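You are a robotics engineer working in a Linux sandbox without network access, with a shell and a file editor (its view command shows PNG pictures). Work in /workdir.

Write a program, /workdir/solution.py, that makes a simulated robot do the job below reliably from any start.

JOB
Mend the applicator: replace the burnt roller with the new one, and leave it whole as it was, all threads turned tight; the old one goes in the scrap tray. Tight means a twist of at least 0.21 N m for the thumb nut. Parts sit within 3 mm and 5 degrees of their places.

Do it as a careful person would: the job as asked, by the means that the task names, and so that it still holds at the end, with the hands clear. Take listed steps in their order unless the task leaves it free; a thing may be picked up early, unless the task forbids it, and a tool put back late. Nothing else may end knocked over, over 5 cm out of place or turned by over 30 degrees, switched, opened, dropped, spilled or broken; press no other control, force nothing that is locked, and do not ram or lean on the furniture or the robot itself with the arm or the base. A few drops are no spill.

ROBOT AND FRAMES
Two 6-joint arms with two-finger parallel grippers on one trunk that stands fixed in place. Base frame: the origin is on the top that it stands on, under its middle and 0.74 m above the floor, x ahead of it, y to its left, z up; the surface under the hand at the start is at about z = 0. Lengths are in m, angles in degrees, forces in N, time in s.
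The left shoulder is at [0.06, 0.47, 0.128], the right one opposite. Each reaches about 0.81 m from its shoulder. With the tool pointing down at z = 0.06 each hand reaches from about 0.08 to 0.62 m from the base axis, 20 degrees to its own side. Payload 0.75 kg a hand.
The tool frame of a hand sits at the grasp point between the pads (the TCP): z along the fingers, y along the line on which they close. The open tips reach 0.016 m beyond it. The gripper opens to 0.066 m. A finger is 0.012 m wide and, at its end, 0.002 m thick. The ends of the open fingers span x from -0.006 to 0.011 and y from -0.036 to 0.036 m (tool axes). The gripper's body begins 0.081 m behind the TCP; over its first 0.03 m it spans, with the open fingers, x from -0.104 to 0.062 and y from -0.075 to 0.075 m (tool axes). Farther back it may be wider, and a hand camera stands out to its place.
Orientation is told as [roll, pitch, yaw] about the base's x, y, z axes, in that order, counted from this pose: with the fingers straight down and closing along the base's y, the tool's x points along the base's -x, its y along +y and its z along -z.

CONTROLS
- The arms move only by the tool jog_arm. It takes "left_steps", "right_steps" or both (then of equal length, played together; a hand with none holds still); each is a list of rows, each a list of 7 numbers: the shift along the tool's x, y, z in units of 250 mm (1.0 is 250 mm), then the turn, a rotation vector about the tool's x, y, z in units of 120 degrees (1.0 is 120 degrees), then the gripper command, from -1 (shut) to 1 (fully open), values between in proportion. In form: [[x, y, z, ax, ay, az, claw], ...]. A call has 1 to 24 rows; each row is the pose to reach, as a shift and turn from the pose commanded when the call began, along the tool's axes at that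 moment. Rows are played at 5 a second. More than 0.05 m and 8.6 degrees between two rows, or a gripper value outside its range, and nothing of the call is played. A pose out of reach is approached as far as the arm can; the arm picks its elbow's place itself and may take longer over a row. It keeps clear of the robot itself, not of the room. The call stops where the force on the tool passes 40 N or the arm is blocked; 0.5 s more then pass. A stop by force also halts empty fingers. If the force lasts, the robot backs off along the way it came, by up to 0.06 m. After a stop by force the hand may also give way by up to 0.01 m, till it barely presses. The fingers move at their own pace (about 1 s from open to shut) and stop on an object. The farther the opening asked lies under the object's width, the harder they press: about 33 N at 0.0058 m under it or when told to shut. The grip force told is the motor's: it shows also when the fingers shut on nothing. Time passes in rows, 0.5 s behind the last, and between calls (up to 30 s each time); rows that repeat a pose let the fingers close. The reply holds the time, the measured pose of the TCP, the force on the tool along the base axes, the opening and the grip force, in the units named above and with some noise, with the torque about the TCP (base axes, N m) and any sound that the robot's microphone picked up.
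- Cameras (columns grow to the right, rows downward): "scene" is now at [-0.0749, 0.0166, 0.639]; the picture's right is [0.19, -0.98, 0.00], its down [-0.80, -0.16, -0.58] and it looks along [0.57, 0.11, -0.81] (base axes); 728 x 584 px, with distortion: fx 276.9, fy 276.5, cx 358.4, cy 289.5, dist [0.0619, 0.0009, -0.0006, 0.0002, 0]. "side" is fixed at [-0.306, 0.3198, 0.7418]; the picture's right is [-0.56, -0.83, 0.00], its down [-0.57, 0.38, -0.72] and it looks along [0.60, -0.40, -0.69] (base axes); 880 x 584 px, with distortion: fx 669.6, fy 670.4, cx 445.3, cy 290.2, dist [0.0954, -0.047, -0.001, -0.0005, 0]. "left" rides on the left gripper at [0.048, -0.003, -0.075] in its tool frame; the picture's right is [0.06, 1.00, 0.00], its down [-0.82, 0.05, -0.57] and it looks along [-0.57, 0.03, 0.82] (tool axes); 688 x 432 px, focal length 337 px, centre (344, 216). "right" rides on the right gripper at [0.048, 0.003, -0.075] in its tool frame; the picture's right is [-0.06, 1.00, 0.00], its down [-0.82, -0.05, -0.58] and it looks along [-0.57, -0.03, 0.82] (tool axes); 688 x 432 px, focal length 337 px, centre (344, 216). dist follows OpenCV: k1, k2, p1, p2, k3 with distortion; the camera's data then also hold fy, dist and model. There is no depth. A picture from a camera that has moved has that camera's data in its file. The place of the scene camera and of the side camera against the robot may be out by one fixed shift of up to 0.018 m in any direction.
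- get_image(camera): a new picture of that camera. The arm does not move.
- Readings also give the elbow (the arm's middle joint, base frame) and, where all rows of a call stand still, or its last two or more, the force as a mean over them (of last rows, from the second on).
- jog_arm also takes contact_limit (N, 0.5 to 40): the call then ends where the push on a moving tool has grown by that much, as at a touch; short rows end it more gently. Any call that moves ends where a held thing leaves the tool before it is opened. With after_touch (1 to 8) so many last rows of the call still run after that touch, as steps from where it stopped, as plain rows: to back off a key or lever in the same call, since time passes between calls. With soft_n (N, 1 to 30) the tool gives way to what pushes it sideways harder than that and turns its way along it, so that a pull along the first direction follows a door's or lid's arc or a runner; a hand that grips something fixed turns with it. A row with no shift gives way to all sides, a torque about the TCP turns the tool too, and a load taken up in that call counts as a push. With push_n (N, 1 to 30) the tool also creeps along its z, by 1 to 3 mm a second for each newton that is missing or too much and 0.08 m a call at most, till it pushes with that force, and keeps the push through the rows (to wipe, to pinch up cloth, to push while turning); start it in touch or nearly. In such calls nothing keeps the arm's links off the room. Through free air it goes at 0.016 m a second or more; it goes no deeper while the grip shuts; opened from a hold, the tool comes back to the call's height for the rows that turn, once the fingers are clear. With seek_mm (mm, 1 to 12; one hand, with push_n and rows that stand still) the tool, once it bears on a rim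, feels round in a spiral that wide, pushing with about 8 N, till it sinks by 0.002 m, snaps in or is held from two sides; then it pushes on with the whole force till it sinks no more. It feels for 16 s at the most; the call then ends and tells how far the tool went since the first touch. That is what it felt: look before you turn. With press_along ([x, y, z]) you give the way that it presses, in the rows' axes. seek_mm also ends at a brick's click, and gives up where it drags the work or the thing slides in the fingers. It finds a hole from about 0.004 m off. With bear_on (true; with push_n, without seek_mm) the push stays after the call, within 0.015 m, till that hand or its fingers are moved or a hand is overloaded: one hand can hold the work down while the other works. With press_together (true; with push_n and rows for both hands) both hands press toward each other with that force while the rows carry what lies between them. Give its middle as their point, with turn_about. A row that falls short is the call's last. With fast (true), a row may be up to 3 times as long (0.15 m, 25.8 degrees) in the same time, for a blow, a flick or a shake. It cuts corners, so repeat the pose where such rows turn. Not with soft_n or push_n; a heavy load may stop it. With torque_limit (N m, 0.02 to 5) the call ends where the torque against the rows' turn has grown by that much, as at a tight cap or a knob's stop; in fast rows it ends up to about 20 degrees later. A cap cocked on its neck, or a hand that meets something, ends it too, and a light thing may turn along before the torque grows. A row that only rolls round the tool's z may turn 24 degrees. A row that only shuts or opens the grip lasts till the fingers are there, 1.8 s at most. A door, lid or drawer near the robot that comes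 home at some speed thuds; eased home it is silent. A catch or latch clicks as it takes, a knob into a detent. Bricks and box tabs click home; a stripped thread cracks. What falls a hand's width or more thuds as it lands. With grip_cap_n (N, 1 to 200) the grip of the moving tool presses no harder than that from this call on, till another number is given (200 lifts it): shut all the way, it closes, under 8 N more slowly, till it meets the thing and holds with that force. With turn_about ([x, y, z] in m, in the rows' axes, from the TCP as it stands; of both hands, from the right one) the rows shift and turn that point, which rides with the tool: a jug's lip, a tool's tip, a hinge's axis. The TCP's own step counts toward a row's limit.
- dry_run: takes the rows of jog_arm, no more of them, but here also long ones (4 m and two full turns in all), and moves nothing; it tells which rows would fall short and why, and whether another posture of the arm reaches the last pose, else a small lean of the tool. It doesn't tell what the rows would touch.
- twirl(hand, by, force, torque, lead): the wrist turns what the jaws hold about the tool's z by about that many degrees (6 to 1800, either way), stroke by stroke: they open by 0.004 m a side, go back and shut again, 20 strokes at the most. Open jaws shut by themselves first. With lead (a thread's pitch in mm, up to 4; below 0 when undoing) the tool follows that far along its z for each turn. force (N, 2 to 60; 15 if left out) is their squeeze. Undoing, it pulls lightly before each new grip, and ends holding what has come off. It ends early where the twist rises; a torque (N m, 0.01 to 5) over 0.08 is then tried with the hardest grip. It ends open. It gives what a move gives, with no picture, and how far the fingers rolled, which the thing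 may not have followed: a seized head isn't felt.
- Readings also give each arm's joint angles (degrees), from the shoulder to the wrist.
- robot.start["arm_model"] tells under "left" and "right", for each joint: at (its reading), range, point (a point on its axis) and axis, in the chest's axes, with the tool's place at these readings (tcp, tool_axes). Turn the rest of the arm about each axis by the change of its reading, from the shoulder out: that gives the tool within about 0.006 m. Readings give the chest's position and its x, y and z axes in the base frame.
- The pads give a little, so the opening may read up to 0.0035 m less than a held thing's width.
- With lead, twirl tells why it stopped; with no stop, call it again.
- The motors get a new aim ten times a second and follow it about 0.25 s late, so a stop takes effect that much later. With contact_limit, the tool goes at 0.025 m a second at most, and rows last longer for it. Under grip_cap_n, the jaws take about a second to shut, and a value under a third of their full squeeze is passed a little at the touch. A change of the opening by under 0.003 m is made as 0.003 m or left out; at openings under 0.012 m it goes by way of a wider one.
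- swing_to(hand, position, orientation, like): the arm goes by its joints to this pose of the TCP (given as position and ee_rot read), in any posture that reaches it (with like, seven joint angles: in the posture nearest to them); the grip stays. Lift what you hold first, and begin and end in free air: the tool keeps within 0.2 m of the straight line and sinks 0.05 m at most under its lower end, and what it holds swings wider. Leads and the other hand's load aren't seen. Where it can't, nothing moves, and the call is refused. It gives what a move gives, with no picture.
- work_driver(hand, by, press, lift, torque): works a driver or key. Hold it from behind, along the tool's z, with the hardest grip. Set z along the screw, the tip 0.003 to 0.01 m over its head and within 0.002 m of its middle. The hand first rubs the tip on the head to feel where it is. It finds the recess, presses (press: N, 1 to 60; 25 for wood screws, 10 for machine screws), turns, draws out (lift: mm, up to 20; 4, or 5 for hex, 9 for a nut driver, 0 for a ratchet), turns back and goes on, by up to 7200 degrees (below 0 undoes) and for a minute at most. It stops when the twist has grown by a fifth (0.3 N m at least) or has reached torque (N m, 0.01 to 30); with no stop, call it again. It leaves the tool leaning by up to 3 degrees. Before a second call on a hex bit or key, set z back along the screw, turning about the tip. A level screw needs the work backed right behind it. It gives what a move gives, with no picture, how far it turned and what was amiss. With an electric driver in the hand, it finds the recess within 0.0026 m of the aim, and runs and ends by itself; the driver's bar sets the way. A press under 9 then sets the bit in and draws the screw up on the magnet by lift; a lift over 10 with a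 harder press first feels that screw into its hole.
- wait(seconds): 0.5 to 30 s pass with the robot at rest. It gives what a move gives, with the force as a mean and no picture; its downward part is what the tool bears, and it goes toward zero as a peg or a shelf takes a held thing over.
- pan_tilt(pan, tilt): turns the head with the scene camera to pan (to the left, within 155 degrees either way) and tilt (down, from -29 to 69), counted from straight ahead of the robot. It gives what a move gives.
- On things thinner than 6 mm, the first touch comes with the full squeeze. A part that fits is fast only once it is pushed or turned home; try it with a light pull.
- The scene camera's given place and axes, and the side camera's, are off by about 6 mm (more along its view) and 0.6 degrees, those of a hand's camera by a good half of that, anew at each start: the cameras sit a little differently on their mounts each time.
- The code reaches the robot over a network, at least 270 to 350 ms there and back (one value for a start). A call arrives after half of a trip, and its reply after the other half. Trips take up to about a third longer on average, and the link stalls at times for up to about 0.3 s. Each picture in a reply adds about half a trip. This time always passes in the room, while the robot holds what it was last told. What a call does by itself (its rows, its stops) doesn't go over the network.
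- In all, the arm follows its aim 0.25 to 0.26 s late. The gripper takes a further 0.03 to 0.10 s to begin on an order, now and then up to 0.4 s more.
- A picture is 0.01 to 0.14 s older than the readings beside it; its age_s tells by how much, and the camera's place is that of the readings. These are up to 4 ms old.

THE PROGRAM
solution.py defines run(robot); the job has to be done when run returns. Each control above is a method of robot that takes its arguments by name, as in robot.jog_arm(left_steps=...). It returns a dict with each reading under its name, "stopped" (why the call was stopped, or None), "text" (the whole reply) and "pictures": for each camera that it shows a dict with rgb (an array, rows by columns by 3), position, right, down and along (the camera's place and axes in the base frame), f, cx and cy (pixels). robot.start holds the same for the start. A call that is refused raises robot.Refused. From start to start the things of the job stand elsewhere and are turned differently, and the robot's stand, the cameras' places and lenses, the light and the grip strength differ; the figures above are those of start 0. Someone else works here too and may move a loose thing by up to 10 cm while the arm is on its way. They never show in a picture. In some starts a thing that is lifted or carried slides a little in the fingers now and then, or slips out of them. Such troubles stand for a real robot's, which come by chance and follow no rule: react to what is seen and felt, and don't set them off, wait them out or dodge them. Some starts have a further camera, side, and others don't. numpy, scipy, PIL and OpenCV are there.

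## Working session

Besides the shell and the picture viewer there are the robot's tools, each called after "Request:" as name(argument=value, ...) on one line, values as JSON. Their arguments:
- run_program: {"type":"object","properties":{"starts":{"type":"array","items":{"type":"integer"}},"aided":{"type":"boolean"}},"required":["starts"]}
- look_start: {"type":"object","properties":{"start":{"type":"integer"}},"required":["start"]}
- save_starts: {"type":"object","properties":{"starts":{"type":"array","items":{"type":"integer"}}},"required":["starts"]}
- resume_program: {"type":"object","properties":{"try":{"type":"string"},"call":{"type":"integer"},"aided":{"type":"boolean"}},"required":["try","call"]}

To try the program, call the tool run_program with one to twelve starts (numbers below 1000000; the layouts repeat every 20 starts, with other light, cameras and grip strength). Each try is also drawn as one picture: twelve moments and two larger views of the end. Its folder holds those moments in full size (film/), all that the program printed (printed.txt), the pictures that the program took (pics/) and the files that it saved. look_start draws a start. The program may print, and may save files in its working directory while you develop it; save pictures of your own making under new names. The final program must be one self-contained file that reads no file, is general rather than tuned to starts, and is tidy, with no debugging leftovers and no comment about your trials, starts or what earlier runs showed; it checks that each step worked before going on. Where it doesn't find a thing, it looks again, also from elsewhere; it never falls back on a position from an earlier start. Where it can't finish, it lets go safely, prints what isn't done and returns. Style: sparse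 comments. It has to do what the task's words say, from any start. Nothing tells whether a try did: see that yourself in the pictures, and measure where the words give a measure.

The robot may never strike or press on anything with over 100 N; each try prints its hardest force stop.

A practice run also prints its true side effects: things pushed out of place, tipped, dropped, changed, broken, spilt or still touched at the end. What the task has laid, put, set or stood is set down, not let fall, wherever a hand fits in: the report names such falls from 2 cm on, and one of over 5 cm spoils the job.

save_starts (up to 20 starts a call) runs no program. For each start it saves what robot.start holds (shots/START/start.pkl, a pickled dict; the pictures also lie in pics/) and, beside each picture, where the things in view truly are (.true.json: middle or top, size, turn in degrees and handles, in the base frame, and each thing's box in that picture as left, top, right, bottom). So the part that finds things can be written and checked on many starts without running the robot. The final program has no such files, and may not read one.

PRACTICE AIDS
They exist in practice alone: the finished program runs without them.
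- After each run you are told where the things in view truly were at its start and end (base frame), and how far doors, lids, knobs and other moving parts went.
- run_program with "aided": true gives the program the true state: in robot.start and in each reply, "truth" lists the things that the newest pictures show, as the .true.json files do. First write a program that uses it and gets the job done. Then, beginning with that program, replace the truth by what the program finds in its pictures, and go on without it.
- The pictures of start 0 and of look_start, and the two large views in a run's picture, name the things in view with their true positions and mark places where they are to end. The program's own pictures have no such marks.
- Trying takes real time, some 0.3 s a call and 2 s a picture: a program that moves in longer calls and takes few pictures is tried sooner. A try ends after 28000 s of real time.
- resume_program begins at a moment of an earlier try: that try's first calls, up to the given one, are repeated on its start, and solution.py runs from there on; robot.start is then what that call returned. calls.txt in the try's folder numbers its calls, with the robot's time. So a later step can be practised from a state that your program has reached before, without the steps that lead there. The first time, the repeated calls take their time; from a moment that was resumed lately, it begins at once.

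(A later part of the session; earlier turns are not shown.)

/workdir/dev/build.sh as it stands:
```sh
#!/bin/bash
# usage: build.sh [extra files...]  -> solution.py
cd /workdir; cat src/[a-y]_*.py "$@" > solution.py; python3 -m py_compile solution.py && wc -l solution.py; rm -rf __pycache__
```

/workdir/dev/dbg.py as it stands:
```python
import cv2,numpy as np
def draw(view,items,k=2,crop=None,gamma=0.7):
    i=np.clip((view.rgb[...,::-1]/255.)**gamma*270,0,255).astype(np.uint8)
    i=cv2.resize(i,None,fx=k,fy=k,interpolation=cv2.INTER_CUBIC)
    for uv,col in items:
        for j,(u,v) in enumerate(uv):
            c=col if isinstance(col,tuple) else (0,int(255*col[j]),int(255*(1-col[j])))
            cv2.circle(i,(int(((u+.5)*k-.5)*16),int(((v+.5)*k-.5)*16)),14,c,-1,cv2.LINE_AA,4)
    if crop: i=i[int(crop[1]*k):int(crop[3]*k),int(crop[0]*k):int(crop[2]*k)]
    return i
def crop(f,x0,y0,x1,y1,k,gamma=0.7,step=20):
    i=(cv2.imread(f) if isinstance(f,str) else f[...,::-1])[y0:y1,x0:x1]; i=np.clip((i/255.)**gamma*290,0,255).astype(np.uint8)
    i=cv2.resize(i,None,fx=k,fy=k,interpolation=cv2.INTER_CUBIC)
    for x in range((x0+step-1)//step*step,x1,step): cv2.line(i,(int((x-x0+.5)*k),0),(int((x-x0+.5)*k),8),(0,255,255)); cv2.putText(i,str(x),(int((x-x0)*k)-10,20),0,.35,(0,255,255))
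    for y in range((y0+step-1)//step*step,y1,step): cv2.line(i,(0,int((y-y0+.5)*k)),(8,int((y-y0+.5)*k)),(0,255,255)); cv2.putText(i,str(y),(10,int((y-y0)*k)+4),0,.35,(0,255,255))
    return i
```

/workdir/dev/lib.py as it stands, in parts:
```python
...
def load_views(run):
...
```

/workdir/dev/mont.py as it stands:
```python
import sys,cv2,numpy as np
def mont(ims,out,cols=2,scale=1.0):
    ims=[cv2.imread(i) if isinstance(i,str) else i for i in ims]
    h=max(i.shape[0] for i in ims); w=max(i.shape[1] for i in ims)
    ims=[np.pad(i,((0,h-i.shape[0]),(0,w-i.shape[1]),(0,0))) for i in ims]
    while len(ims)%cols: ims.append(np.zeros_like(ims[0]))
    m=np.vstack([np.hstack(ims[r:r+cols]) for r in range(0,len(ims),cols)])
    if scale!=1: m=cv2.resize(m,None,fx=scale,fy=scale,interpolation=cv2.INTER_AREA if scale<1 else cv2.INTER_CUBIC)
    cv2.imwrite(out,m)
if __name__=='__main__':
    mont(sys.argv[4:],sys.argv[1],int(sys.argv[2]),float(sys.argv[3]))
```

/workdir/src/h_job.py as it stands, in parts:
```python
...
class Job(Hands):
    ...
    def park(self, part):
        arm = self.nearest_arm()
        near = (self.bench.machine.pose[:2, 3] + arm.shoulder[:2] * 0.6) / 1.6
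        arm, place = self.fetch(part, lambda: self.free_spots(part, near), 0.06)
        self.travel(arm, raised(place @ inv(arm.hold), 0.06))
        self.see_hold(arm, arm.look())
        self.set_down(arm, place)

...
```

```bash
cd /workdir && sed -i 's|near = (self.bench.machine.pose\[:2, 3\] + arm.shoulder\[:2\] \* 0.6) / 1.6|near = 0.7 * self.bench.machine.pose[:2, 3] + 0.3 * arm.shoulder[:2]|' src/h_job.py && dev/build.sh dev/harness.py
```

```text
1347 solution.py
```

Request:
run_program(starts=[0], aided=true)

```text
start 0: the program ran to its end; ended at 287 s after 136 calls; force stops 0; side effects: none; picture: runs/016_start0/film.png
truly, at the start (base frame, m): new roller middle [0.334, -0.236, 0.026], turned 151.0 degrees; bearing bridge middle [0.28, -0.075, 0.093], turned -90.0 degrees; thumb nut middle [0.28, -0.086, 0.109], turned -90.0 degrees; burnt roller middle [0.28, -0.04, 0.06], turned -90.0 degrees; scrap tray top [0.153, 0.215, 0.004], turned -104.0 degrees; applicator leaflet middle [0.5, 0.078, 0.133], turned -79.0 degrees; scrap tray middle [0.153, 0.215, 0.015], turned -104.0 degrees
truly, at the end (base frame, m): new roller middle [0.332, -0.239, 0.026], turned 159.0 degrees; bearing bridge middle [0.081, -0.173, 0.006], turned -122.0 degrees; thumb nut middle [0.174, -0.232, 0.01], turned 2.0 degrees; burnt roller middle [0.153, 0.212, 0.03], turned -60.0 degrees; scrap tray top [0.153, 0.213, 0.004], turned -104.0 degrees; scrap tray middle [0.153, 0.213, 0.015], turned -104.0 degrees; applicator leaflet middle [0.5, 0.078, 0.133], turned -79.0 degrees
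.2 90.6 | yaw -150.0 lean 0.7] miss [ 0.  -1.8  0.7 -0.1  0.2 -0. ] F [0.3, -0.8, 5.6] w 65.5
  #132 spot new roller q 0.50 n 131 x [-0.1  0.2  0.3  0.1 -0.1  0. ] [328.6 -241.0 -1.1 | yaw -0.0 lean 0.6] [-0.16 -0.09 -0.15] true [0.334, -0.236] z [0.0, 0.052] yaw 151.0 tilt 0
   #133 right to [331.2 -239.1 70.9 | yaw -150.0 lean 0.6] miss [ 1.2 -0.   0.3 -0.2  0.3  0.1] F [0.9, 0.2, 5.2] w 65.5
   #134 right to [331.2 -239.1 35.9 | yaw -150.0 lean 0.6] miss [-0.3 -0.3 -1.1  0.1  0.1  0. ] F [0.5, 0.8, 5.1] w 65.5
   #135 right grip w 35.6 F 32.5 at [331.6 -238.8 35.0 | yaw -150.0 lean 0.4]
   #136 jog_arm {} -> stopped in row 8 (right hand): the held thing left the tool; the commanded pose is now the measured one | []
!! #136 Slip in follow: the new roller slipped from the fingers
Traceback (most recent call last):
  File "solution.py", line 1343, in run
    try: _run(STATE['robot'])
         ~~~~^^^^^^^^^^^^^^^^
  File "solution.py", line 1268, in run
    Job(robot).do()
    ~~~~~~~~~~~~~^^
  File "solution.py", line 1259, in do
    self.mount(bench.new)
    ~~~~~~~~~~^^^^^^^^^^^
  File "solution.py", line 1311, in g
    try: r = f(self, *a, **k)
             ~^^^^^^^^^^^^^^^
  File "solution.py", line 1222, in mount
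    arm, place = self.fetch(part, lambda: [bench.machine.pose @ part.seat], part.entry + 0.02)
                 ~~~~~~~~~~^^^^^^^^^^^^^^^^^^^^^^^^^^^^^^^^^^^^^^^^^^^^^^^^^^^^^^^^^^^^^^^^^^^
  File "solution.py", line 1311, in g
    try: r = f(self, *a, **k)
             ~^^^^^^^^^^^^^^^
  File "solution.py", line 1198, in fetch
    self.take(arm, part, grasp, start)
    ~~~~~~~~~^^^^^^^^^^^^^^^^^^^^^^^^^
  File "solution.py", line 1311, in g
    try: r = f(self, *a, **k)
             ~^^^^^^^^^^^^^^^
  File "solution.py", line 1071, in take
    miss = arm.move(raised(arm.tool, rise), pace=8, free=False)
  File "solution.py", line 693, in move
    self.follow(path, free)
    ~~~~~~~~~~~^^^^^^^^^^^^
  File "solution.py", line 1311, in g
    try: r = f(self, *a, **k)
             ~^^^^^^^^^^^^^^^
  File "solution.py", line 682, in follow
    stopped = self.play([inv(self.command) @ T for T in commands[k:k + 24]])
  File "solution.py", line 637, in play
    return self.jog(rows, steps[-1], **options)
           ~~~~~~~~^^^^^^^^^^^^^^^^^^^^^^^^^^^^
  File "solution.py", line 644, in jog
    raise Slip(f'the {self.held.name} slipped from the fingers')
<run_path>.Slip: the new roller slipped from the fingers

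calls 136 pictures 21 cpu 13 time 286.8
```

```bash
cd /workdir && head -c 14000 runs/016_start0/printed.txt; wc -l src/*
```

```text
== #0 t=0 survey 
   #2 left to [150.1 280.1 260.0 | yaw 135.0 lean 0.0] miss [-0.1 -1.4  1.2 -0.1 -0.1 -0. ] F [2.9, -8.2, 4.8] w 65.9
   #4 right to [150.1 -279.9 260.0 | yaw -135.0 lean 0.0] miss [ 1.3  0.7 -1.7 -0.1  0.2  0.1] F [6.0, 9.1, 5.9] w 65.9
  #5 find applicator q 0.57 n 339 x [ 0.6  1.6 -1.3  0.1 -0.   0.4] [274.1 -43.6 -1.3 | yaw 0.4 lean 0.1] true 
  #5 find leaflet q 0.86 n 116 x [11.  -1.2 -0.4  0.4 -0.2  4.2] [401.7 55.4 -0.4 | yaw -78.8 lean 0.4] true [0.5, 0.078] z [0.0, 0.265] yaw -79.0 tilt 0
  #5 find scrap tray q 0.67 n 63 x [ 1.1 -1.  -2.1  0.   0.   3.8] [147.4 209.7 -2.1 | yaw 75.8 lean 0.0] true [0.153, 0.215] z [0.0, 0.03] yaw -104.0 tilt 0
  #5 find new roller q 0.50 n 33 x [-0.1 -0.1 -0.1 -0.  -0.   0. ] [328.5 -239.8 -0.1 | yaw 0.0 lean 0.0] true [0.334, -0.236] z [0.0, 0.052] yaw 151.0 tilt 0
== #5 t=9 unscrew 
   #6 right to [264.9 -81.3 210.0 | yaw -117.8 lean 0.0] miss [-1.3 -0.2  2.4  0.1 -0.  -0. ] F [-8.0, -12.2, -4.0] w 65.9
  #7 sight right q 0.63 n 621 x [-6.   3.5  6.4  2.3  3.9 -1.4] [279.3 -44.2 0.0 | yaw 0.5 lean 0.1] [-0.1  0.   0.   0.   0.1  0. ]
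   #8 right to [286.8 -82.8 180.0 | yaw -68.4 lean 0.0] miss [-1.   0.3 -1.7 -0.3 -0.1 -0.3] F [-3.7, -4.2, 1.2] w 65.9
  #9 sight right q 0.67 n 591 x [ 0.7  0.2 -0.6  0.4 -0.3  0.1] [278.2 -46.0 -0.3 | yaw 0.4 lean 0.1] [ 0.2  0.2 -0.3  0.1 -0.1  0. ]
   #10 right to [258.7 -70.0 165.0 | yaw -168.4 lean 0.0] miss [ 0.5  0.3 -2.6 -0.2  0.1 -0. ] F [1.9, 3.7, 5.2] w 65.9
  #11 sight right q 0.59 n 664 x [-0.9  0.6 -0.7 -0.2 -0.   0.2] [277.6 -46.7 -0.5 | yaw 0.6 lean 0.1] [-0.3  0.1 -0.5 -0.1 -0.   0.1]
   #13 right to [278.1 -92.6 159.6 | yaw 130.0 lean 0.0] miss [-0.3 -0.5  0.6 -0.  -0.1  0. ] F [7.0, 14.1, 2.0] w 50.0
  #14 sight right q 0.58 n 389 x [-1.1  0.4 -0.7 -0.1  0.4  0.1] [277.4 -44.6 -0.5 | yaw 0.2 lean 0.2] [-0.6  0.2 -0.5 -0.   0.2  0.1]
   #15 right to [277.9 -90.6 139.5 | yaw 130.1 lean 0.0] miss [-0.8 -1.1  2.9  0.3 -0.  -0.2] F [1.4, 0.7, 5.2] w 50.0
   #16 right to [277.9 -90.6 119.5 | yaw 130.1 lean 0.0] miss [0.4 0.4 0.6 0.2 0.1 0. ] F [0.3, 1.9, 4.6] w 50.0
   #17 right grip w 31.0 F 22.6 at [277.8 -91.0 120.9 | yaw 130.2 lean 0.3]
   #21 right to [277.9 -90.6 131.3 | yaw 130.1 lean 0.0] miss [ 0.6 -0.2  0.3 -0.1  0.1 -0.2] F [2.1, 1.9, -7.8] w 44.6
   #22 right to [277.9 -90.6 119.3 | yaw 130.1 lean 0.0] miss [ 0.2 -0.4 -0.9 -0.1  0.1  0.3] F [1.3, 0.0, 5.3] w 44.6
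   #23 right grip w 31.3 F 22.4 at [278.1 -91.3 118.6 | yaw 130.5 lean 0.2]
   #27 right grip w 31.0 F 22.4 at [276.8 -89.5 119.3 | yaw 130.3 lean 0.1]
   #31 right grip w 30.2 F 22.3 at [277.7 -90.7 120.7 | yaw 130.6 lean 0.2]
   #35 right grip w 31.3 F 23.1 at [277.1 -90.0 123.4 | yaw 130.6 lean 0.3]
   #39 right to [277.9 -90.6 134.4 | yaw 130.1 lean 0.0] miss [ 0.6  2.  -1.3 -0.  -0.2  0. ] F [0.7, 2.1, -7.0] w 44.3
   #40 right to [277.9 -90.6 122.4 | yaw 130.1 lean 0.0] miss [-1.  -0.2 -1.2  0.2  0.1  0.1] F [-0.9, -1.4, 2.5] w 44.3
   #41 right grip w 31.3 F 22.4 at [277.4 -90.8 121.1 | yaw 130.1 lean 0.3]
   #45 right grip w 30.2 F 22.6 at [277.9 -91.2 122.0 | yaw 130.1 lean 0.2]
   #49 right grip w 31.0 F 21.8 at [278.0 -91.3 124.1 | yaw 129.7 lean 0.2]
   #53 right grip w 31.3 F 22.4 at [277.0 -90.0 126.1 | yaw 129.7 lean 0.2]
   #57 right grip w 30.6 F 22.8 at [278.1 -91.1 127.7 | yaw 129.8 lean 0.4]
   #61 right to [277.9 -90.6 138.2 | yaw 130.1 lean 0.0] miss [-0.3  0.9  1.4 -0.1  0.1  0.1] F [1.6, 4.3, -5.5] w 44.6
   #62 right to [277.9 -90.6 126.2 | yaw 130.1 lean 0.0] miss [-0.5 -0.1  2.5 -0.1  0.1 -0. ] F [0.2, 0.9, 4.3] w 44.6
   #63 right grip w 31.0 F 22.7 at [277.8 -91.0 129.2 | yaw 130.1 lean 0.2]
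   #67 right to [277.9 -90.6 138.5 | yaw 130.1 lean 0.0] miss [ 0.6  1.3  0.4  0.1 -0.2 -0.1] F [-0.2, 1.2, -6.5] w 44.6
   #68 right to [277.9 -90.6 126.5 | yaw 130.1 lean 0.0] miss [ 0.  -0.7 -0.2 -0.1 -0.   0.1] F [0.2, 1.3, 5.7] w 44.6
   #69 right grip w 31.3 F 22.0 at [278.1 -91.5 126.4 | yaw 130.3 lean 0.1]
   #73 right to [277.1 -89.9 166.3 | yaw 130.8 lean 0.2] miss [ 1.1  0.3  0.1  0.2 -0.2 -0.4] F [1.1, 1.4, -6.6] w 44.3
  #74 sight right q 0.63 n 387 x [ 0.1  0.7 -0.6 -0.   0.2 -0. ] [278.5 -43.9 -0.5 | yaw 0.2 lean 0.2] [-0.1  0.4 -0.5 -0.   0.2 -0. ]
== #74 t=164 park thumb nut
== #74 t=164 fetch thumb nut
  plan thumb nut ('right', '[279.1 -89.9 126.5 | yaw -89.8 lean 0.2]', '[170.0 -240.0 20.0 | yaw -105.0 lean 0.0]')
== #74 t=164 take right thumb nut
   #77 right to [279.1 -89.9 176.5 | yaw -89.8 lean 0.2] miss [ 1.3 -0.3  0.2 -0.1 -0.  -0.1] F [-5.9, -9.7, -4.3] w 50.4
  #78 sight right q 0.64 n 594 x [ 0.1  0.2 -0.7  0.3  0.1 -0. ] [278.6 -44.0 -0.6 | yaw 0.2 lean 0.2] [-0.1  0.4 -0.6  0.2  0.1 -0. ]
   #79 right to [279.1 -90.5 161.3 | yaw -89.8 lean 0.2] miss [-0.  -0.9 -0.7 -0.4  0.1 -0.1] F [9.4, 14.3, 2.9] w 50.4
   #80 right to [279.1 -90.5 126.3 | yaw -89.8 lean 0.2] miss [-1.4 -0.9 -0.6 -0.  -0.   0.4] F [-0.4, 1.8, 5.0] w 50.4
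   #81 right grip w 30.2 F 33.0 at [278.1 -91.8 124.0 | yaw -89.2 lean 0.3]
   #82 right to [278.1 -91.8 145.0 | yaw -89.2 lean 0.3] miss [ 0.2 -0.2 -1.5 -0.1  0.1  0.2] F [0.8, 2.6, -7.9] w 30.2
  #83 hold thumb nut q 0.72 n 92 x [-1.7  0.1  1.4 -0.4  3.1  0. ] [278.0 -92.2 127.1 | yaw 90.5 lean 2.8] in tool [ 1.1 -0.  16.5] [-0.054  0.007 -0.998] true [0.28, -0.086] z [0.126, 0.146] yaw 20.0 tilt 0
   #84 right to [170.2 -239.8 76.5 | yaw -104.4 lean 3.1] miss [-0.9  0.1 -1.8 -0.1  0.1  0.3] F [4.6, 10.0, -1.2] w 30.2
  #85 hold thumb nut q 0.77 n 92 x [-0.3 -0.1  0.3 -0.4  0.3 -0. ] [169.1 -239.5 58.6 | yaw 75.3 lean 0.4] in tool [ 1.4 -0.1 16.1] [-0.06   0.014 -0.998] true [0.171, -0.232] z [0.056, 0.078] yaw 4.0 tilt 3
== #85 t=185 set_down right
   #86 right to [170.2 -239.6 36.2 | yaw -104.5 lean 3.5] miss [-0.9 -1.3  2.6 -0.1 -0.2  0.1] F [-0.6, 0.0, 5.1] w 30.2
   #87 right to [170.2 -239.6 11.2 | yaw -104.5 lean 3.5] miss [ 0.9  0.9  5.   0.7 -0.2  0.4] F [-5.0, -6.1, 25.3] w 30.2
== #87 t=190 let_go right
   #89 right to [166.1 -236.6 76.6 | yaw -104.7 lean 4.6] miss [ 1.8  1.4 -0.2 -0.   0.1 -0.2] F [1.0, 2.8, -9.0] w 50.4
== #89 t=194 park bridge
== #89 t=194 fetch bridge
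  plan bridge ('right', '[278.9 -63.4 104.4 | yaw -89.8 lean 0.2]', '[88.0 -166.1 18.0 | yaw -120.0 lean 0.0]')
== #89 t=194 take right bridge
   #91 right to [278.9 -63.4 154.4 | yaw -89.8 lean 0.2] miss [-1.6  1.3  0.3  0.4  0.  -0. ] F [-8.2, -12.3, -4.3] w 45.4
  #92 sight right q 0.71 n 481 x [-0.5 -0.3  0.1  0.1 -0.  -0. ] [279.0 -44.5 0.1 | yaw 0.4 lean 0.1] [-0.2 -0.1  0.1  0.1 -0.  -0. ]
   #93 right to [279.1 -63.7 140.1 | yaw -89.6 lean 0.1] miss [-0.5  0.3 -1.1  0.3 -0.   0.2] F [-0.6, 0.1, 5.4] w 45.4
   #94 right to [279.1 -63.7 105.1 | yaw -89.6 lean 0.1] miss [ 0.2 -0.3 -0.2 -0.2 -0.1 -0.1] F [-0.5, 0.5, 6.0] w 45.4
   #95 right grip w 25.6 F 33.0 at [278.5 -63.8 104.6 | yaw -89.6 lean 0.1]
   #96 right to [278.5 -63.8 145.6 | yaw -89.6 lean 0.1] miss [ 0.7  0.1 -5.  -0.5  0.3  0. ] F [1.7, 3.1, -9.8] w 25.6
  #97 hold bridge q 0.86 n 163 x [ 0.1  0.1 -0.9  0.7 -0.1  0.3] [279.3 -78.6 122.1 | yaw 0.7 lean 0.6] in tool [15.7 -0.2 18.6] [ 0.014  0.001 -1.   ] true [0.28, -0.075] z [0.123, 0.136] yaw -90.0 tilt 1
   #98 right to [87.9 -166.2 78.4 | yaw -120.3 lean 0.8] miss [-0.4 -1.4  0.3 -0.  -0.1  0.2] F [-0.2, 0.4, 3.9] w 25.6
  #99 hold bridge q 0.82 n 162 x [-0.1 -0.2 -0.4  1.3 -0.9  0.1] [80.2 -180.6 59.6 | yaw -29.7 lean 1.6] in tool [15.6 -0.3 19.3] [ 0.036  0.017 -0.999] true [0.08, -0.177] z [0.057, 0.071] yaw -121.0 tilt 1
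== #99 t=212 set_down right
   #100 right to [88.2 -165.9 38.7 | yaw -120.4 lean 2.3] miss [-0.2 -1.6 -1.8 -0.2 -0.2  0. ] F [-0.9, 1.2, 2.8] w 25.6
   #101 right to [88.2 -165.9 13.7 | yaw -120.4 lean 2.3] miss [-0.1  0.7  5.9  0.3  0.1 -0.1] F [-1.0, -3.4, 19.4] w 25.6
== #101 t=216 let_go right
   #103 right to [88.0 -165.6 79.7 | yaw -120.5 lean 2.2] miss [-0.1  0.4  0.6 -0.1  0.1 -0.5] F [0.6, 1.4, -8.7] w 45.4
== #103 t=220 scrap 
== #103 t=220 fetch burnt roller
  plan burnt roller ('left', '[279.7 -47.2 71.6 | yaw 105.4 lean 9.9]', '[149.3 207.9 39.4 | yaw 135.8 lean 10.0]')
== #103 t=220 take left burnt roller
   #104 right to [150.1 -279.9 260.0 | yaw -135.0 lean 0.0] miss [-1.6 -0.5  2.8  0.1  0.1  0.1] F [0.3, 2.9, -4.8] w 45.4
   #105 left to [248.9 9.5 210.0 | yaw 112.3 lean 0.0] miss [ 2.3  2.  -0.9  0.1 -0.1  0.1] F [-7.6, 19.1, -8.7] w 65.9
  #106 sight left q 0.67 n 672 x [12.  -7.8 -2.   0.5 -6.1 -0.3] [276.1 -43.8 -0.0 | yaw 0.9 lean 0.1] [ 0.1  0.  -0.   0.  -0.1  0. ]
   #107 left to [234.8 -2.0 180.0 | yaw 162.1 lean 0.0] miss [ 0.   0.3 -0.4  0.1  0.1  0. ] F [0.2, 0.4, 3.6] w 65.9
  #108 sight left q 0.63 n 626 x [-0.9 -0.4 -0.8 -0.1 -0.  -0.1] [275.6 -43.2 -0.4 | yaw 0.8 lean 0.1] [-0.2 -0.2 -0.4 -0.  -0.  -0. ]
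   #109 left to [270.2 -8.4 165.0 | yaw 62.0 lean 0.0] miss [-0.6 -1.2 -0.4 -0.1 -0.1  0.1] F [0.5, -2.0, 2.9] w 65.9
  #110 sight left q 0.64 n 558 x [ 1.2  0.7  0.7  0.1 -0.4  0.1] [274.6 -43.3 0.4 | yaw 1.3 lean 0.1] [ 0.4  0.3  0.4  0.1 -0.1  0.1]
   #112 left to [275.1 -45.9 121.9 | yaw 105.4 lean 10.0] miss [-1.6  1.4 -3.2  0.6  0.3 -0.3] F [-3.5, 9.7, 0.0] w 56.2
  #113 sight left q 0.55 n 567 x [-1.   1.  -0.1 -0.   0.1  0.1] [275.1 -43.7 -0.1 | yaw 1.1 lean 0.1] [-0.5  0.6 -0.1  0.   0.1  0.1]
   #114 left to [275.8 -46.3 106.4 | yaw 105.4 lean 10.0] miss [-0.  -0.3  2.6 -0.2 -0.2  0.1] F [7.6, -22.5, 0.4] w 56.2
   #115 left to [275.8 -46.3 71.4 | yaw 105.4 lean 10.0] miss [ 1.1  0.7  0.7 -0.  -0.1  0.2] F [-0.3, -2.5, 4.6] w 56.2
   #116 left grip w 34.6 F 33.0 at [276.5 -45.4 72.5 | yaw 105.5 lean 9.9]
   #117 left to [276.5 -45.4 151.5 | yaw 105.5 lean 9.9] miss [ 0.6  0.2 -7.6  0.6  0.3 -0. ] F [-6.1, 18.5, -8.6] w 34.6
  #118 hold burnt roller q 0.64 n 137 x [-1.1  0.  -0.4  0.6 -0.1  0. ] [276.8 -42.5 104.9 | yaw -74.7 lean 0.5] in tool [ 9.6  0.4 37.8] [-0.172 -0.01  -0.985] true [0.282, -0.039] z [0.106, 0.158] yaw -90.0 tilt 0
   #119 left to [149.6 207.6 110.8 | yaw 136.0 lean 9.9] miss [-1.9  0.4 -0.6  0.3  0.2  0.2] F [0.9, -0.4, 2.3] w 34.6
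  #120 hold burnt roller q 0.65 n 137 x [-0.  -0.1  0.  -0.5 -0.2  0. ] [145.8 209.6 71.2 | yaw -44.1 lean 0.6] in tool [ 9.6 -0.  37.8] [-0.169 -0.001 -0.986] true [0.154, 0.214] z [0.07, 0.123] yaw -60.0 tilt 1
  #120 spot scrap tray q 0.72 n 66 x [-1.   4.   1.7 -0.   0.1  1.9] [143.3 209.7 -0.4 | yaw 77.7 lean 0.1] [-0.84  0.79 -0.04] true [0.153, 0.215] z [0.0, 0.03] yaw -104.0 tilt 0
   #121 left to [145.6 207.7 112.4 | yaw 135.9 lean 9.7] miss [ 0.2 -1.1 -0.3 -0.   0.1  0.2] F [0.1, -1.3, -11.6] w 34.6
  #122 hold burnt roller q 0.65 n 137 x [ 0.  -0.1 -0.  -0.2 -0.   0. ] [144.0 208.1 73.1 | yaw -44.0 lean 0.5] in tool [ 9.5 -0.2 37.8] [-0.168  0.002 -0.986] true [0.152, 0.213] z [0.072, 0.125] yaw -60.0 tilt 1
  #122 spot scrap tray q 0.74 n 66 x [ 0.3 -0.3  0.1 -0.   0.  -0.2] [143.6 209.9 -0.3 | yaw 77.5 lean 0.1] [-0.83  0.78 -0.04] true [0.153, 0.215] z [0.0, 0.03] yaw -104.0 tilt 0
== #122 t=259 set_down left
   #123 left to [145.9 207.9 62.6 | yaw 135.8 lean 9.7] miss [-0.9  0.8 -1.8 -0.1 -0.   0.1] F [-0.1, -1.3, 2.6] w 34.6
   #124 left to [145.9 207.9 37.6 | yaw 135.8 lean 9.7] miss [ 2.2 -0.9  5.9 -0.7 -0.2  0.2] F [-0.6, 4.3, 19.6] w 34.6
== #124 t=263 let_go left
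   #126 left to [149.4 206.5 103.8 | yaw 136.0 lean 10.4] miss [ 1.3 -2.2  3.3 -0.5 -0.2 -0.3] F [1.1, -0.5, -7.8] w 55.4
== #126 t=267 mount new roller
== #126 t=267 fetch new roller
  plan new roller ('right', '[331.1 -238.3 36.9 | yaw -150.0 lean 0.0]', '[275.1 -40.8 70.9 | yaw -88.9 lean 0.1]')
== #126 t=267 take right new roller
   #128 left to [150.1 280.1 260.0 | yaw 135.0 lean 0.0] miss [ 2.4  0.9  3.  -0.4 -0.2 -0.3] F [-0.6, -2.0, -6.9] w 55.4
   #129 right to [331.1 -238.3 126.9 | yaw -150.0 lean 0.0] miss [ 1.4  0.   1.8  0.4 -0.5  0.1] F [-6.2, -4.3, 0.3] w 65.5
  #130 spot new roller q 0.51 n 109 x [ 0.2 -1.4 -1.3 -0.7 -0.  -0. ] [328.7 -241.2 -1.4 | yaw -0.0 lean 0.7] [-0.08 -0.1  -0.16] true [0.334, -0.236] z [0.0, 0.052] yaw 151.0 tilt 0
   #131 right to [331.3 -239.2 90.6 | yaw -150.0 lean 0.7] miss [ 0.  -1.8  0.7 -0.1  0.2 -0. ] F [0.3, -0.8, 5.6] w 65.5
  #132 spot new roller q 0.50 n 131 x [-0.1  0.2  0.3  0.1 -0.1  0. ] [328.6 -241.0 -1.1 | yaw -0.0 lean 0.6] [-0.16 -0.09 -0.15] true [0.334, -0.236] z [0.0, 0.052] yaw 151.0 tilt 0
   #133 right to [331.2 -239.1 70.9 | yaw -150.0 lean 0.6] miss [ 1.2 -0.   0.3 -0.2  0.3  0.1] F [0.9, 0.2, 5.2] w 65.5
   #134 right to [331.2 -239.1 35.9 | yaw -150.0 lean 0.6] miss [-0.3 -0.3 -1.1  0.1  0.1  0. ] F [0.5, 0.8, 5.1] w 65.5
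   #135 right grip w 35.6 F 32.5 at [331.6 -238.8 35.0 | yaw -150.0 lean 0.4]
   #136 jog_arm {} -> stopped in row 8 (right hand): the held thing left the tool; the commanded pose is now the measured one | []
!! #136 Slip in follow: the new roller slipped from the fingers
Traceback (most recent call last):
  File "solution.py", line 1343, in run
    try: _run(STATE['robot'])
         ~~~~^^^^^^^^^^^^^^^^
  File "solution.py", line 1268, in run
    Job(robot).do()
    ~~~~~~~~~~~~~^^
  File "solution.py", line 1259, in do
    self.mount(bench.new)
    ~~~~~~~~~~^^^^^^^^^^^
  File "solution.py", line 1311, in g
    try: r = f(self, *a, **k)
             ~^^^^^^^^^^^^^^^
  File "solution.py", line 1222, in mount
    arm, place = self.fetch(part, lambda: [bench.machine.pose @ part.seat], part.entry + 0.02)
                 ~~~~~~~~~~^^^^^^^^^^^^^^^^^^^^^^^^^^^^^^^^^^^^^^^^^^^^^^^^^^^^^^^^^^^^^^^^^^^
  File "solution.py", line 1311, in g
    try: r = f(self, *a, **k)
             ~^^^^^^^^^^^^^^^
  File "solution.py", line 1198, in fetch
    self.take(arm, part, grasp, start)
    ~~~~~~~~~^^^^^^^^^^^^^^^^^^^^^^^^^
  File "solution.py", line 1311, in g
    try: r = f(self, *a, **k)
             ~^^^^^^^^^^^^^^^
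  File "solution.py", line 1071, in take
    miss = arm.move(raised(arm.tool, rise), pace=8, free=False)
  File "solution.py", line 693, in move
    self.follow(path, free)
    ~~~~~~~~~~~^^^^^^^^^^^^
```

View /workdir/runs/016_start0/film.png

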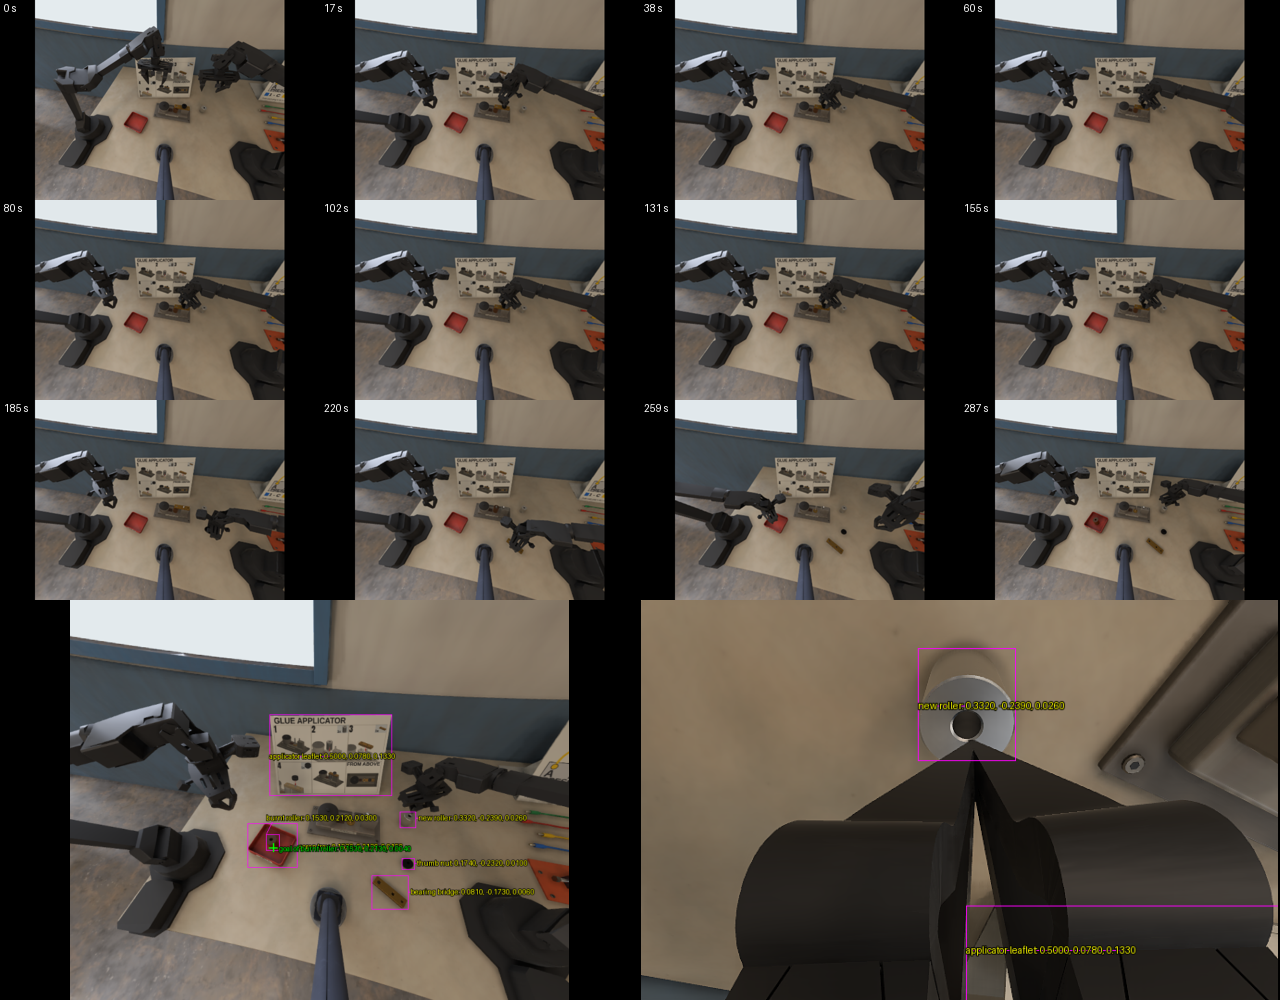

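```bash
cd /workdir/runs/016_start0 && python3 - <<'E'
import cv2,sys
sys.path.insert(0,'/workdir/dev')
from mont import mont
ims=[]
for n,box in ((83,(300,150,760,560)),(97,(300,100,760,648)),(118,(300,200,760,648)),(132,(300,100,760,500)),(92,(200,50,860,648)),(113,(200,50,860,648))):
    i=cv2.imread('v%03d.jpg'%n)[box[1]:box[3],box[0]:box[2]]
    k=700/max(i.shape[:2]); ims.append(cv2.resize(i,None,fx=k,fy=k,interpolation=cv2.INTER_CUBIC))
mont(ims,'/workdir/dev/m.png',3)
E
```

```text
(no output)
```

View /workdir/dev/m.png

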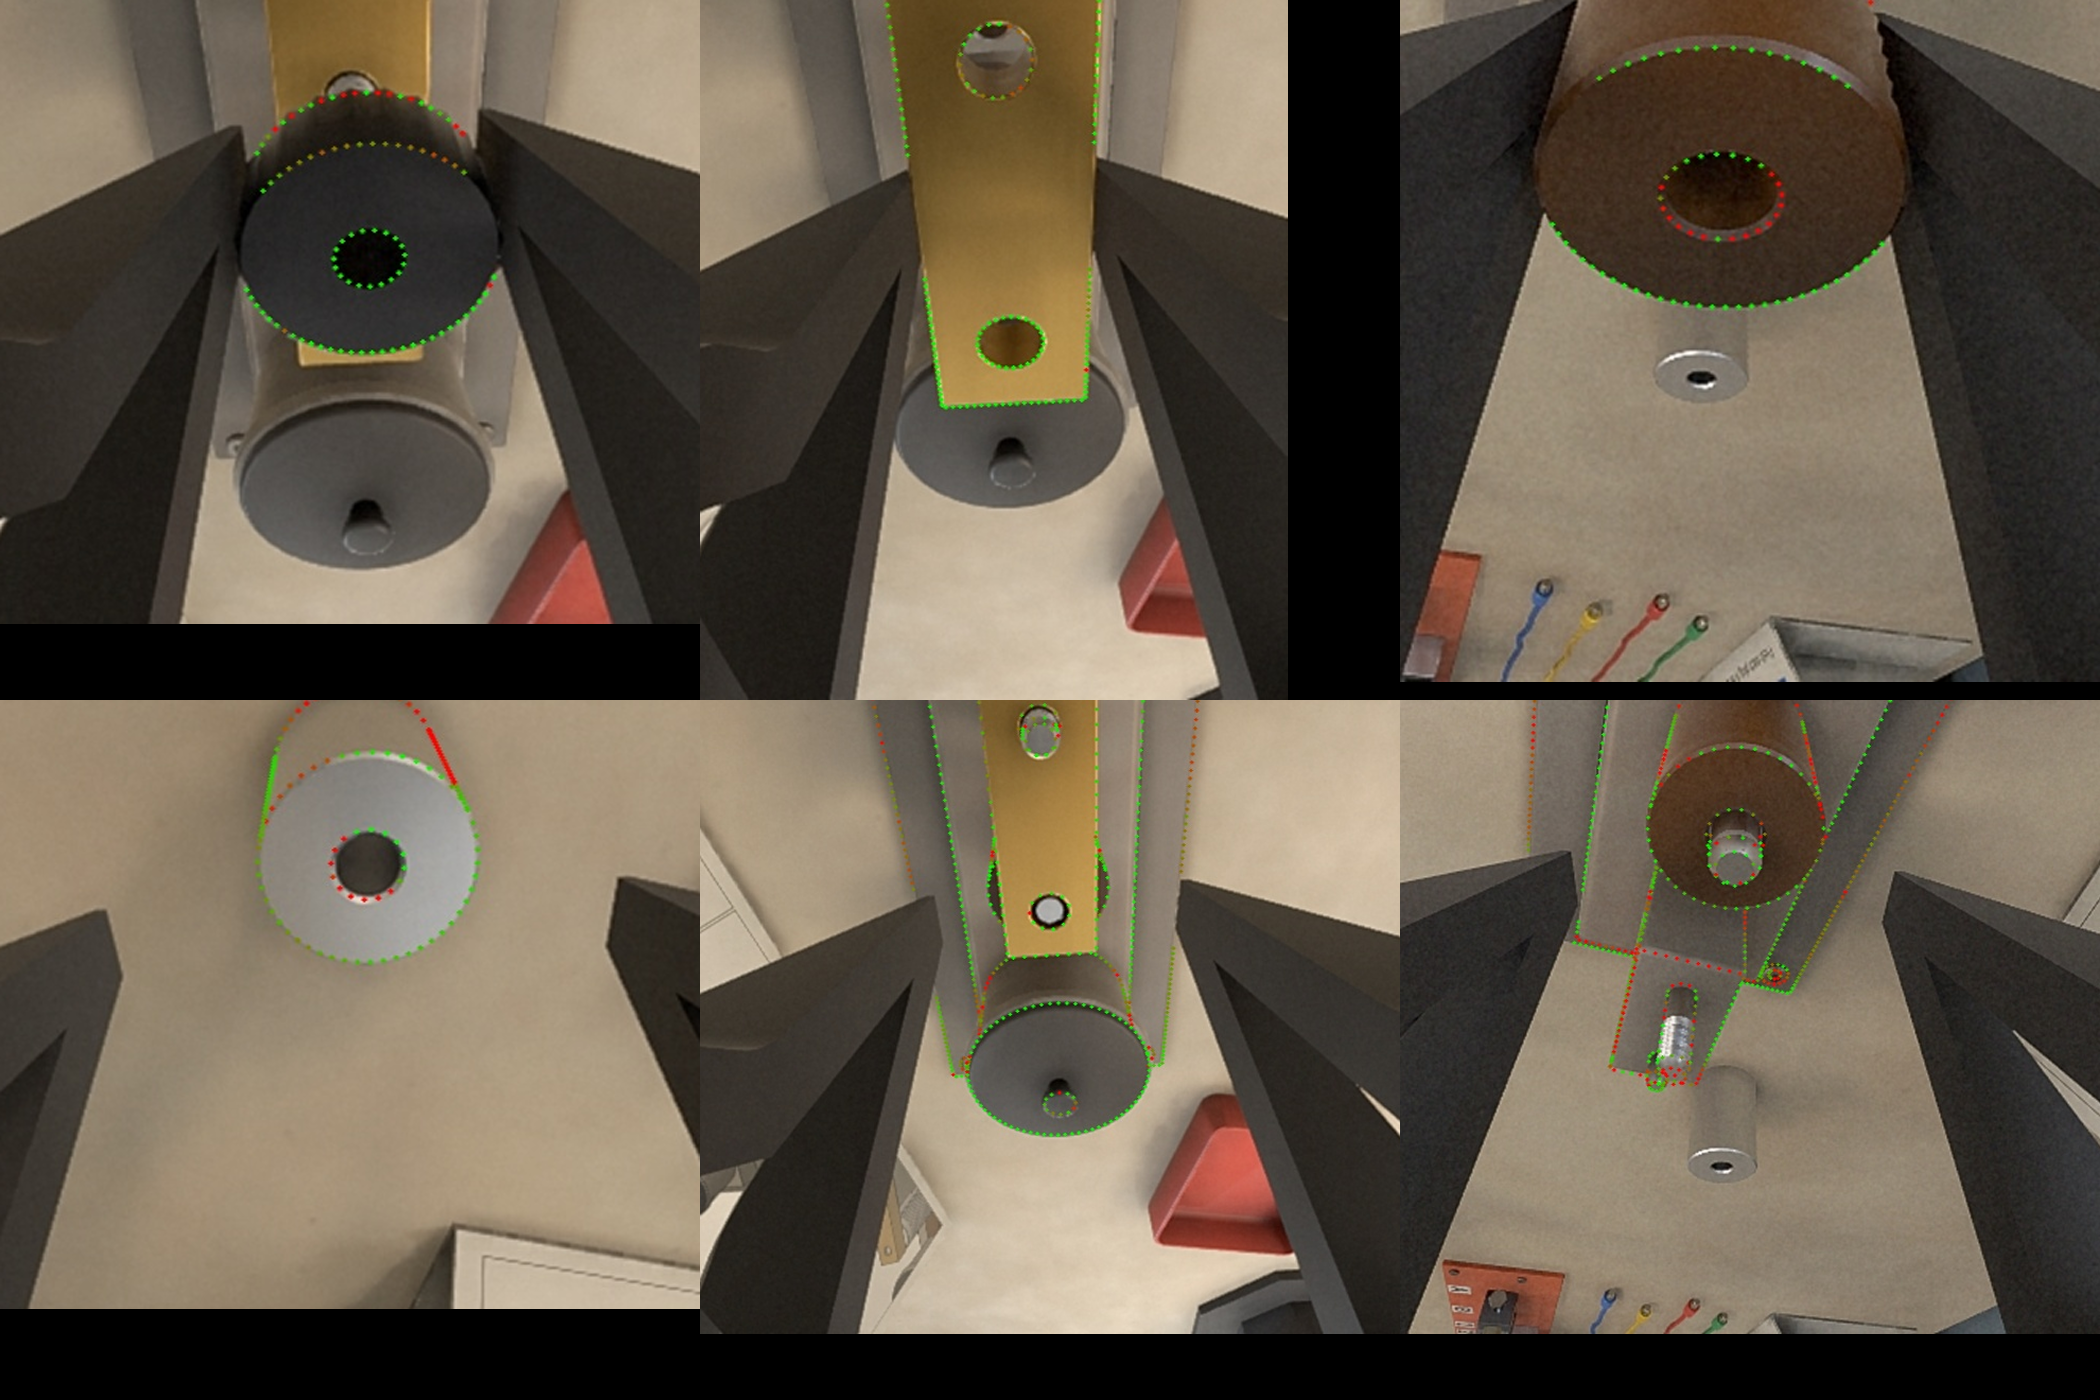

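```bash
cd /workdir/dev && cat scan.py; python3 - <<'E'
from lib import *
V={v.n:v for v in load_views('016_start0')}
ims=[crop(V[83].file,270,130,420,290,5,gamma=.45,step=1000),crop(V[85].file,270,130,420,290,5,gamma=.45,step=1000),crop(V[14].file,280,60,430,220,5,gamma=.45,step=1000),crop(V[118].file,260,130,440,290,4.2,gamma=.5,step=1000),crop(V[132].file,280,60,430,220,5,gamma=.9,step=1000),crop(V[92].file,280,0,430,160,5,gamma=.7,step=1000)]
mont(ims,'m.png',3)
E
```

```text
from lib import *
def score(view,shapes,T,others=(),w=0.8):
    p,uv,n=view.outline(shapes,T,others,spacing=3.)
    if len(p)<3: return 0,0
    o,s=view.crossings(uv,n,3)
    return (s*np.exp(-.5*(o/w)**2)).max(1).sum(),len(p)
def scan(items,make,grid):
    """items: (view,T,others)"""
    res=[]
    for g in grid:
        a=np.array([score(v,make(*g),T,o) for v,T,o in items]).sum(0); res.append(a[0]/max(a[1],1))
    res=np.array(res); k=np.argsort(-res)[:4]
    return [(tuple(np.round(grid[i],1)),round(res[i],2)) for i in k]
if __name__=='__main__':
    import itertools
    V={v.n:v for v in load_views('015_start4')}
    A=standing(.278,.007)
    base=MACHINE[:-3]+placed(ROLLER,standing(0,0,.034))
    items=[];ims=[]
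    for n in (116,118,121,123,135,112,114):
        v=V[n]; f=Fit(v,base,inv(v.camera)@A,(2,2,2,.5,.5,.5),(0,-.02,.08)).search(15); print(n,f.quality,f.x.round(2))
        items.append((v,f.T,[(base,f.T)]))
    items=items[:5]
    P=lambda *a:list(itertools.product(*a)); ar=np.arange
    print('shaft tip',scan(items,lambda z,r:[Ring(0,0,z,r)],P(ar(94,102,.5),ar(2.5,5,.25))))
    print('stud tip',scan(items,lambda z,r:[Ring(0,-46,z,r)],P(ar(108,120,.5),ar(2,4.2,.25))))
    print('dowel tip',scan(items,lambda z,r:[Ring(0,-74,z,r)],P(ar(92,101,.5),ar(1.5,3.2,.25))))
    print('shaft r',scan(items,lambda r:[Cylinder(0,0,(86,95),r)],P(ar(4,6,.1))))
    print('stud r',scan(items,lambda r:[Cylinder(0,-46,(87,108),r)],P(ar(3,5,.1))))
    print('dowel r',scan(items,lambda r:[Cylinder(0,-74,(87,93),r)],P(ar(2,4,.1))))
    it=[(v,T,[]) for v,T,o in items]
    print('bore',scan(it,lambda r:[Ring(0,0,86,r)],P(ar(4,7,.1))))
    print('pillar',scan(it,lambda x,a,b:[Lines((-x,a,87),(x,a,87),(x,b,87),(-x,b,87),(-x,a,87))],P(ar(12,15,.3),ar(-85.5,-82,.5),ar(-36,-33,.5))))
```

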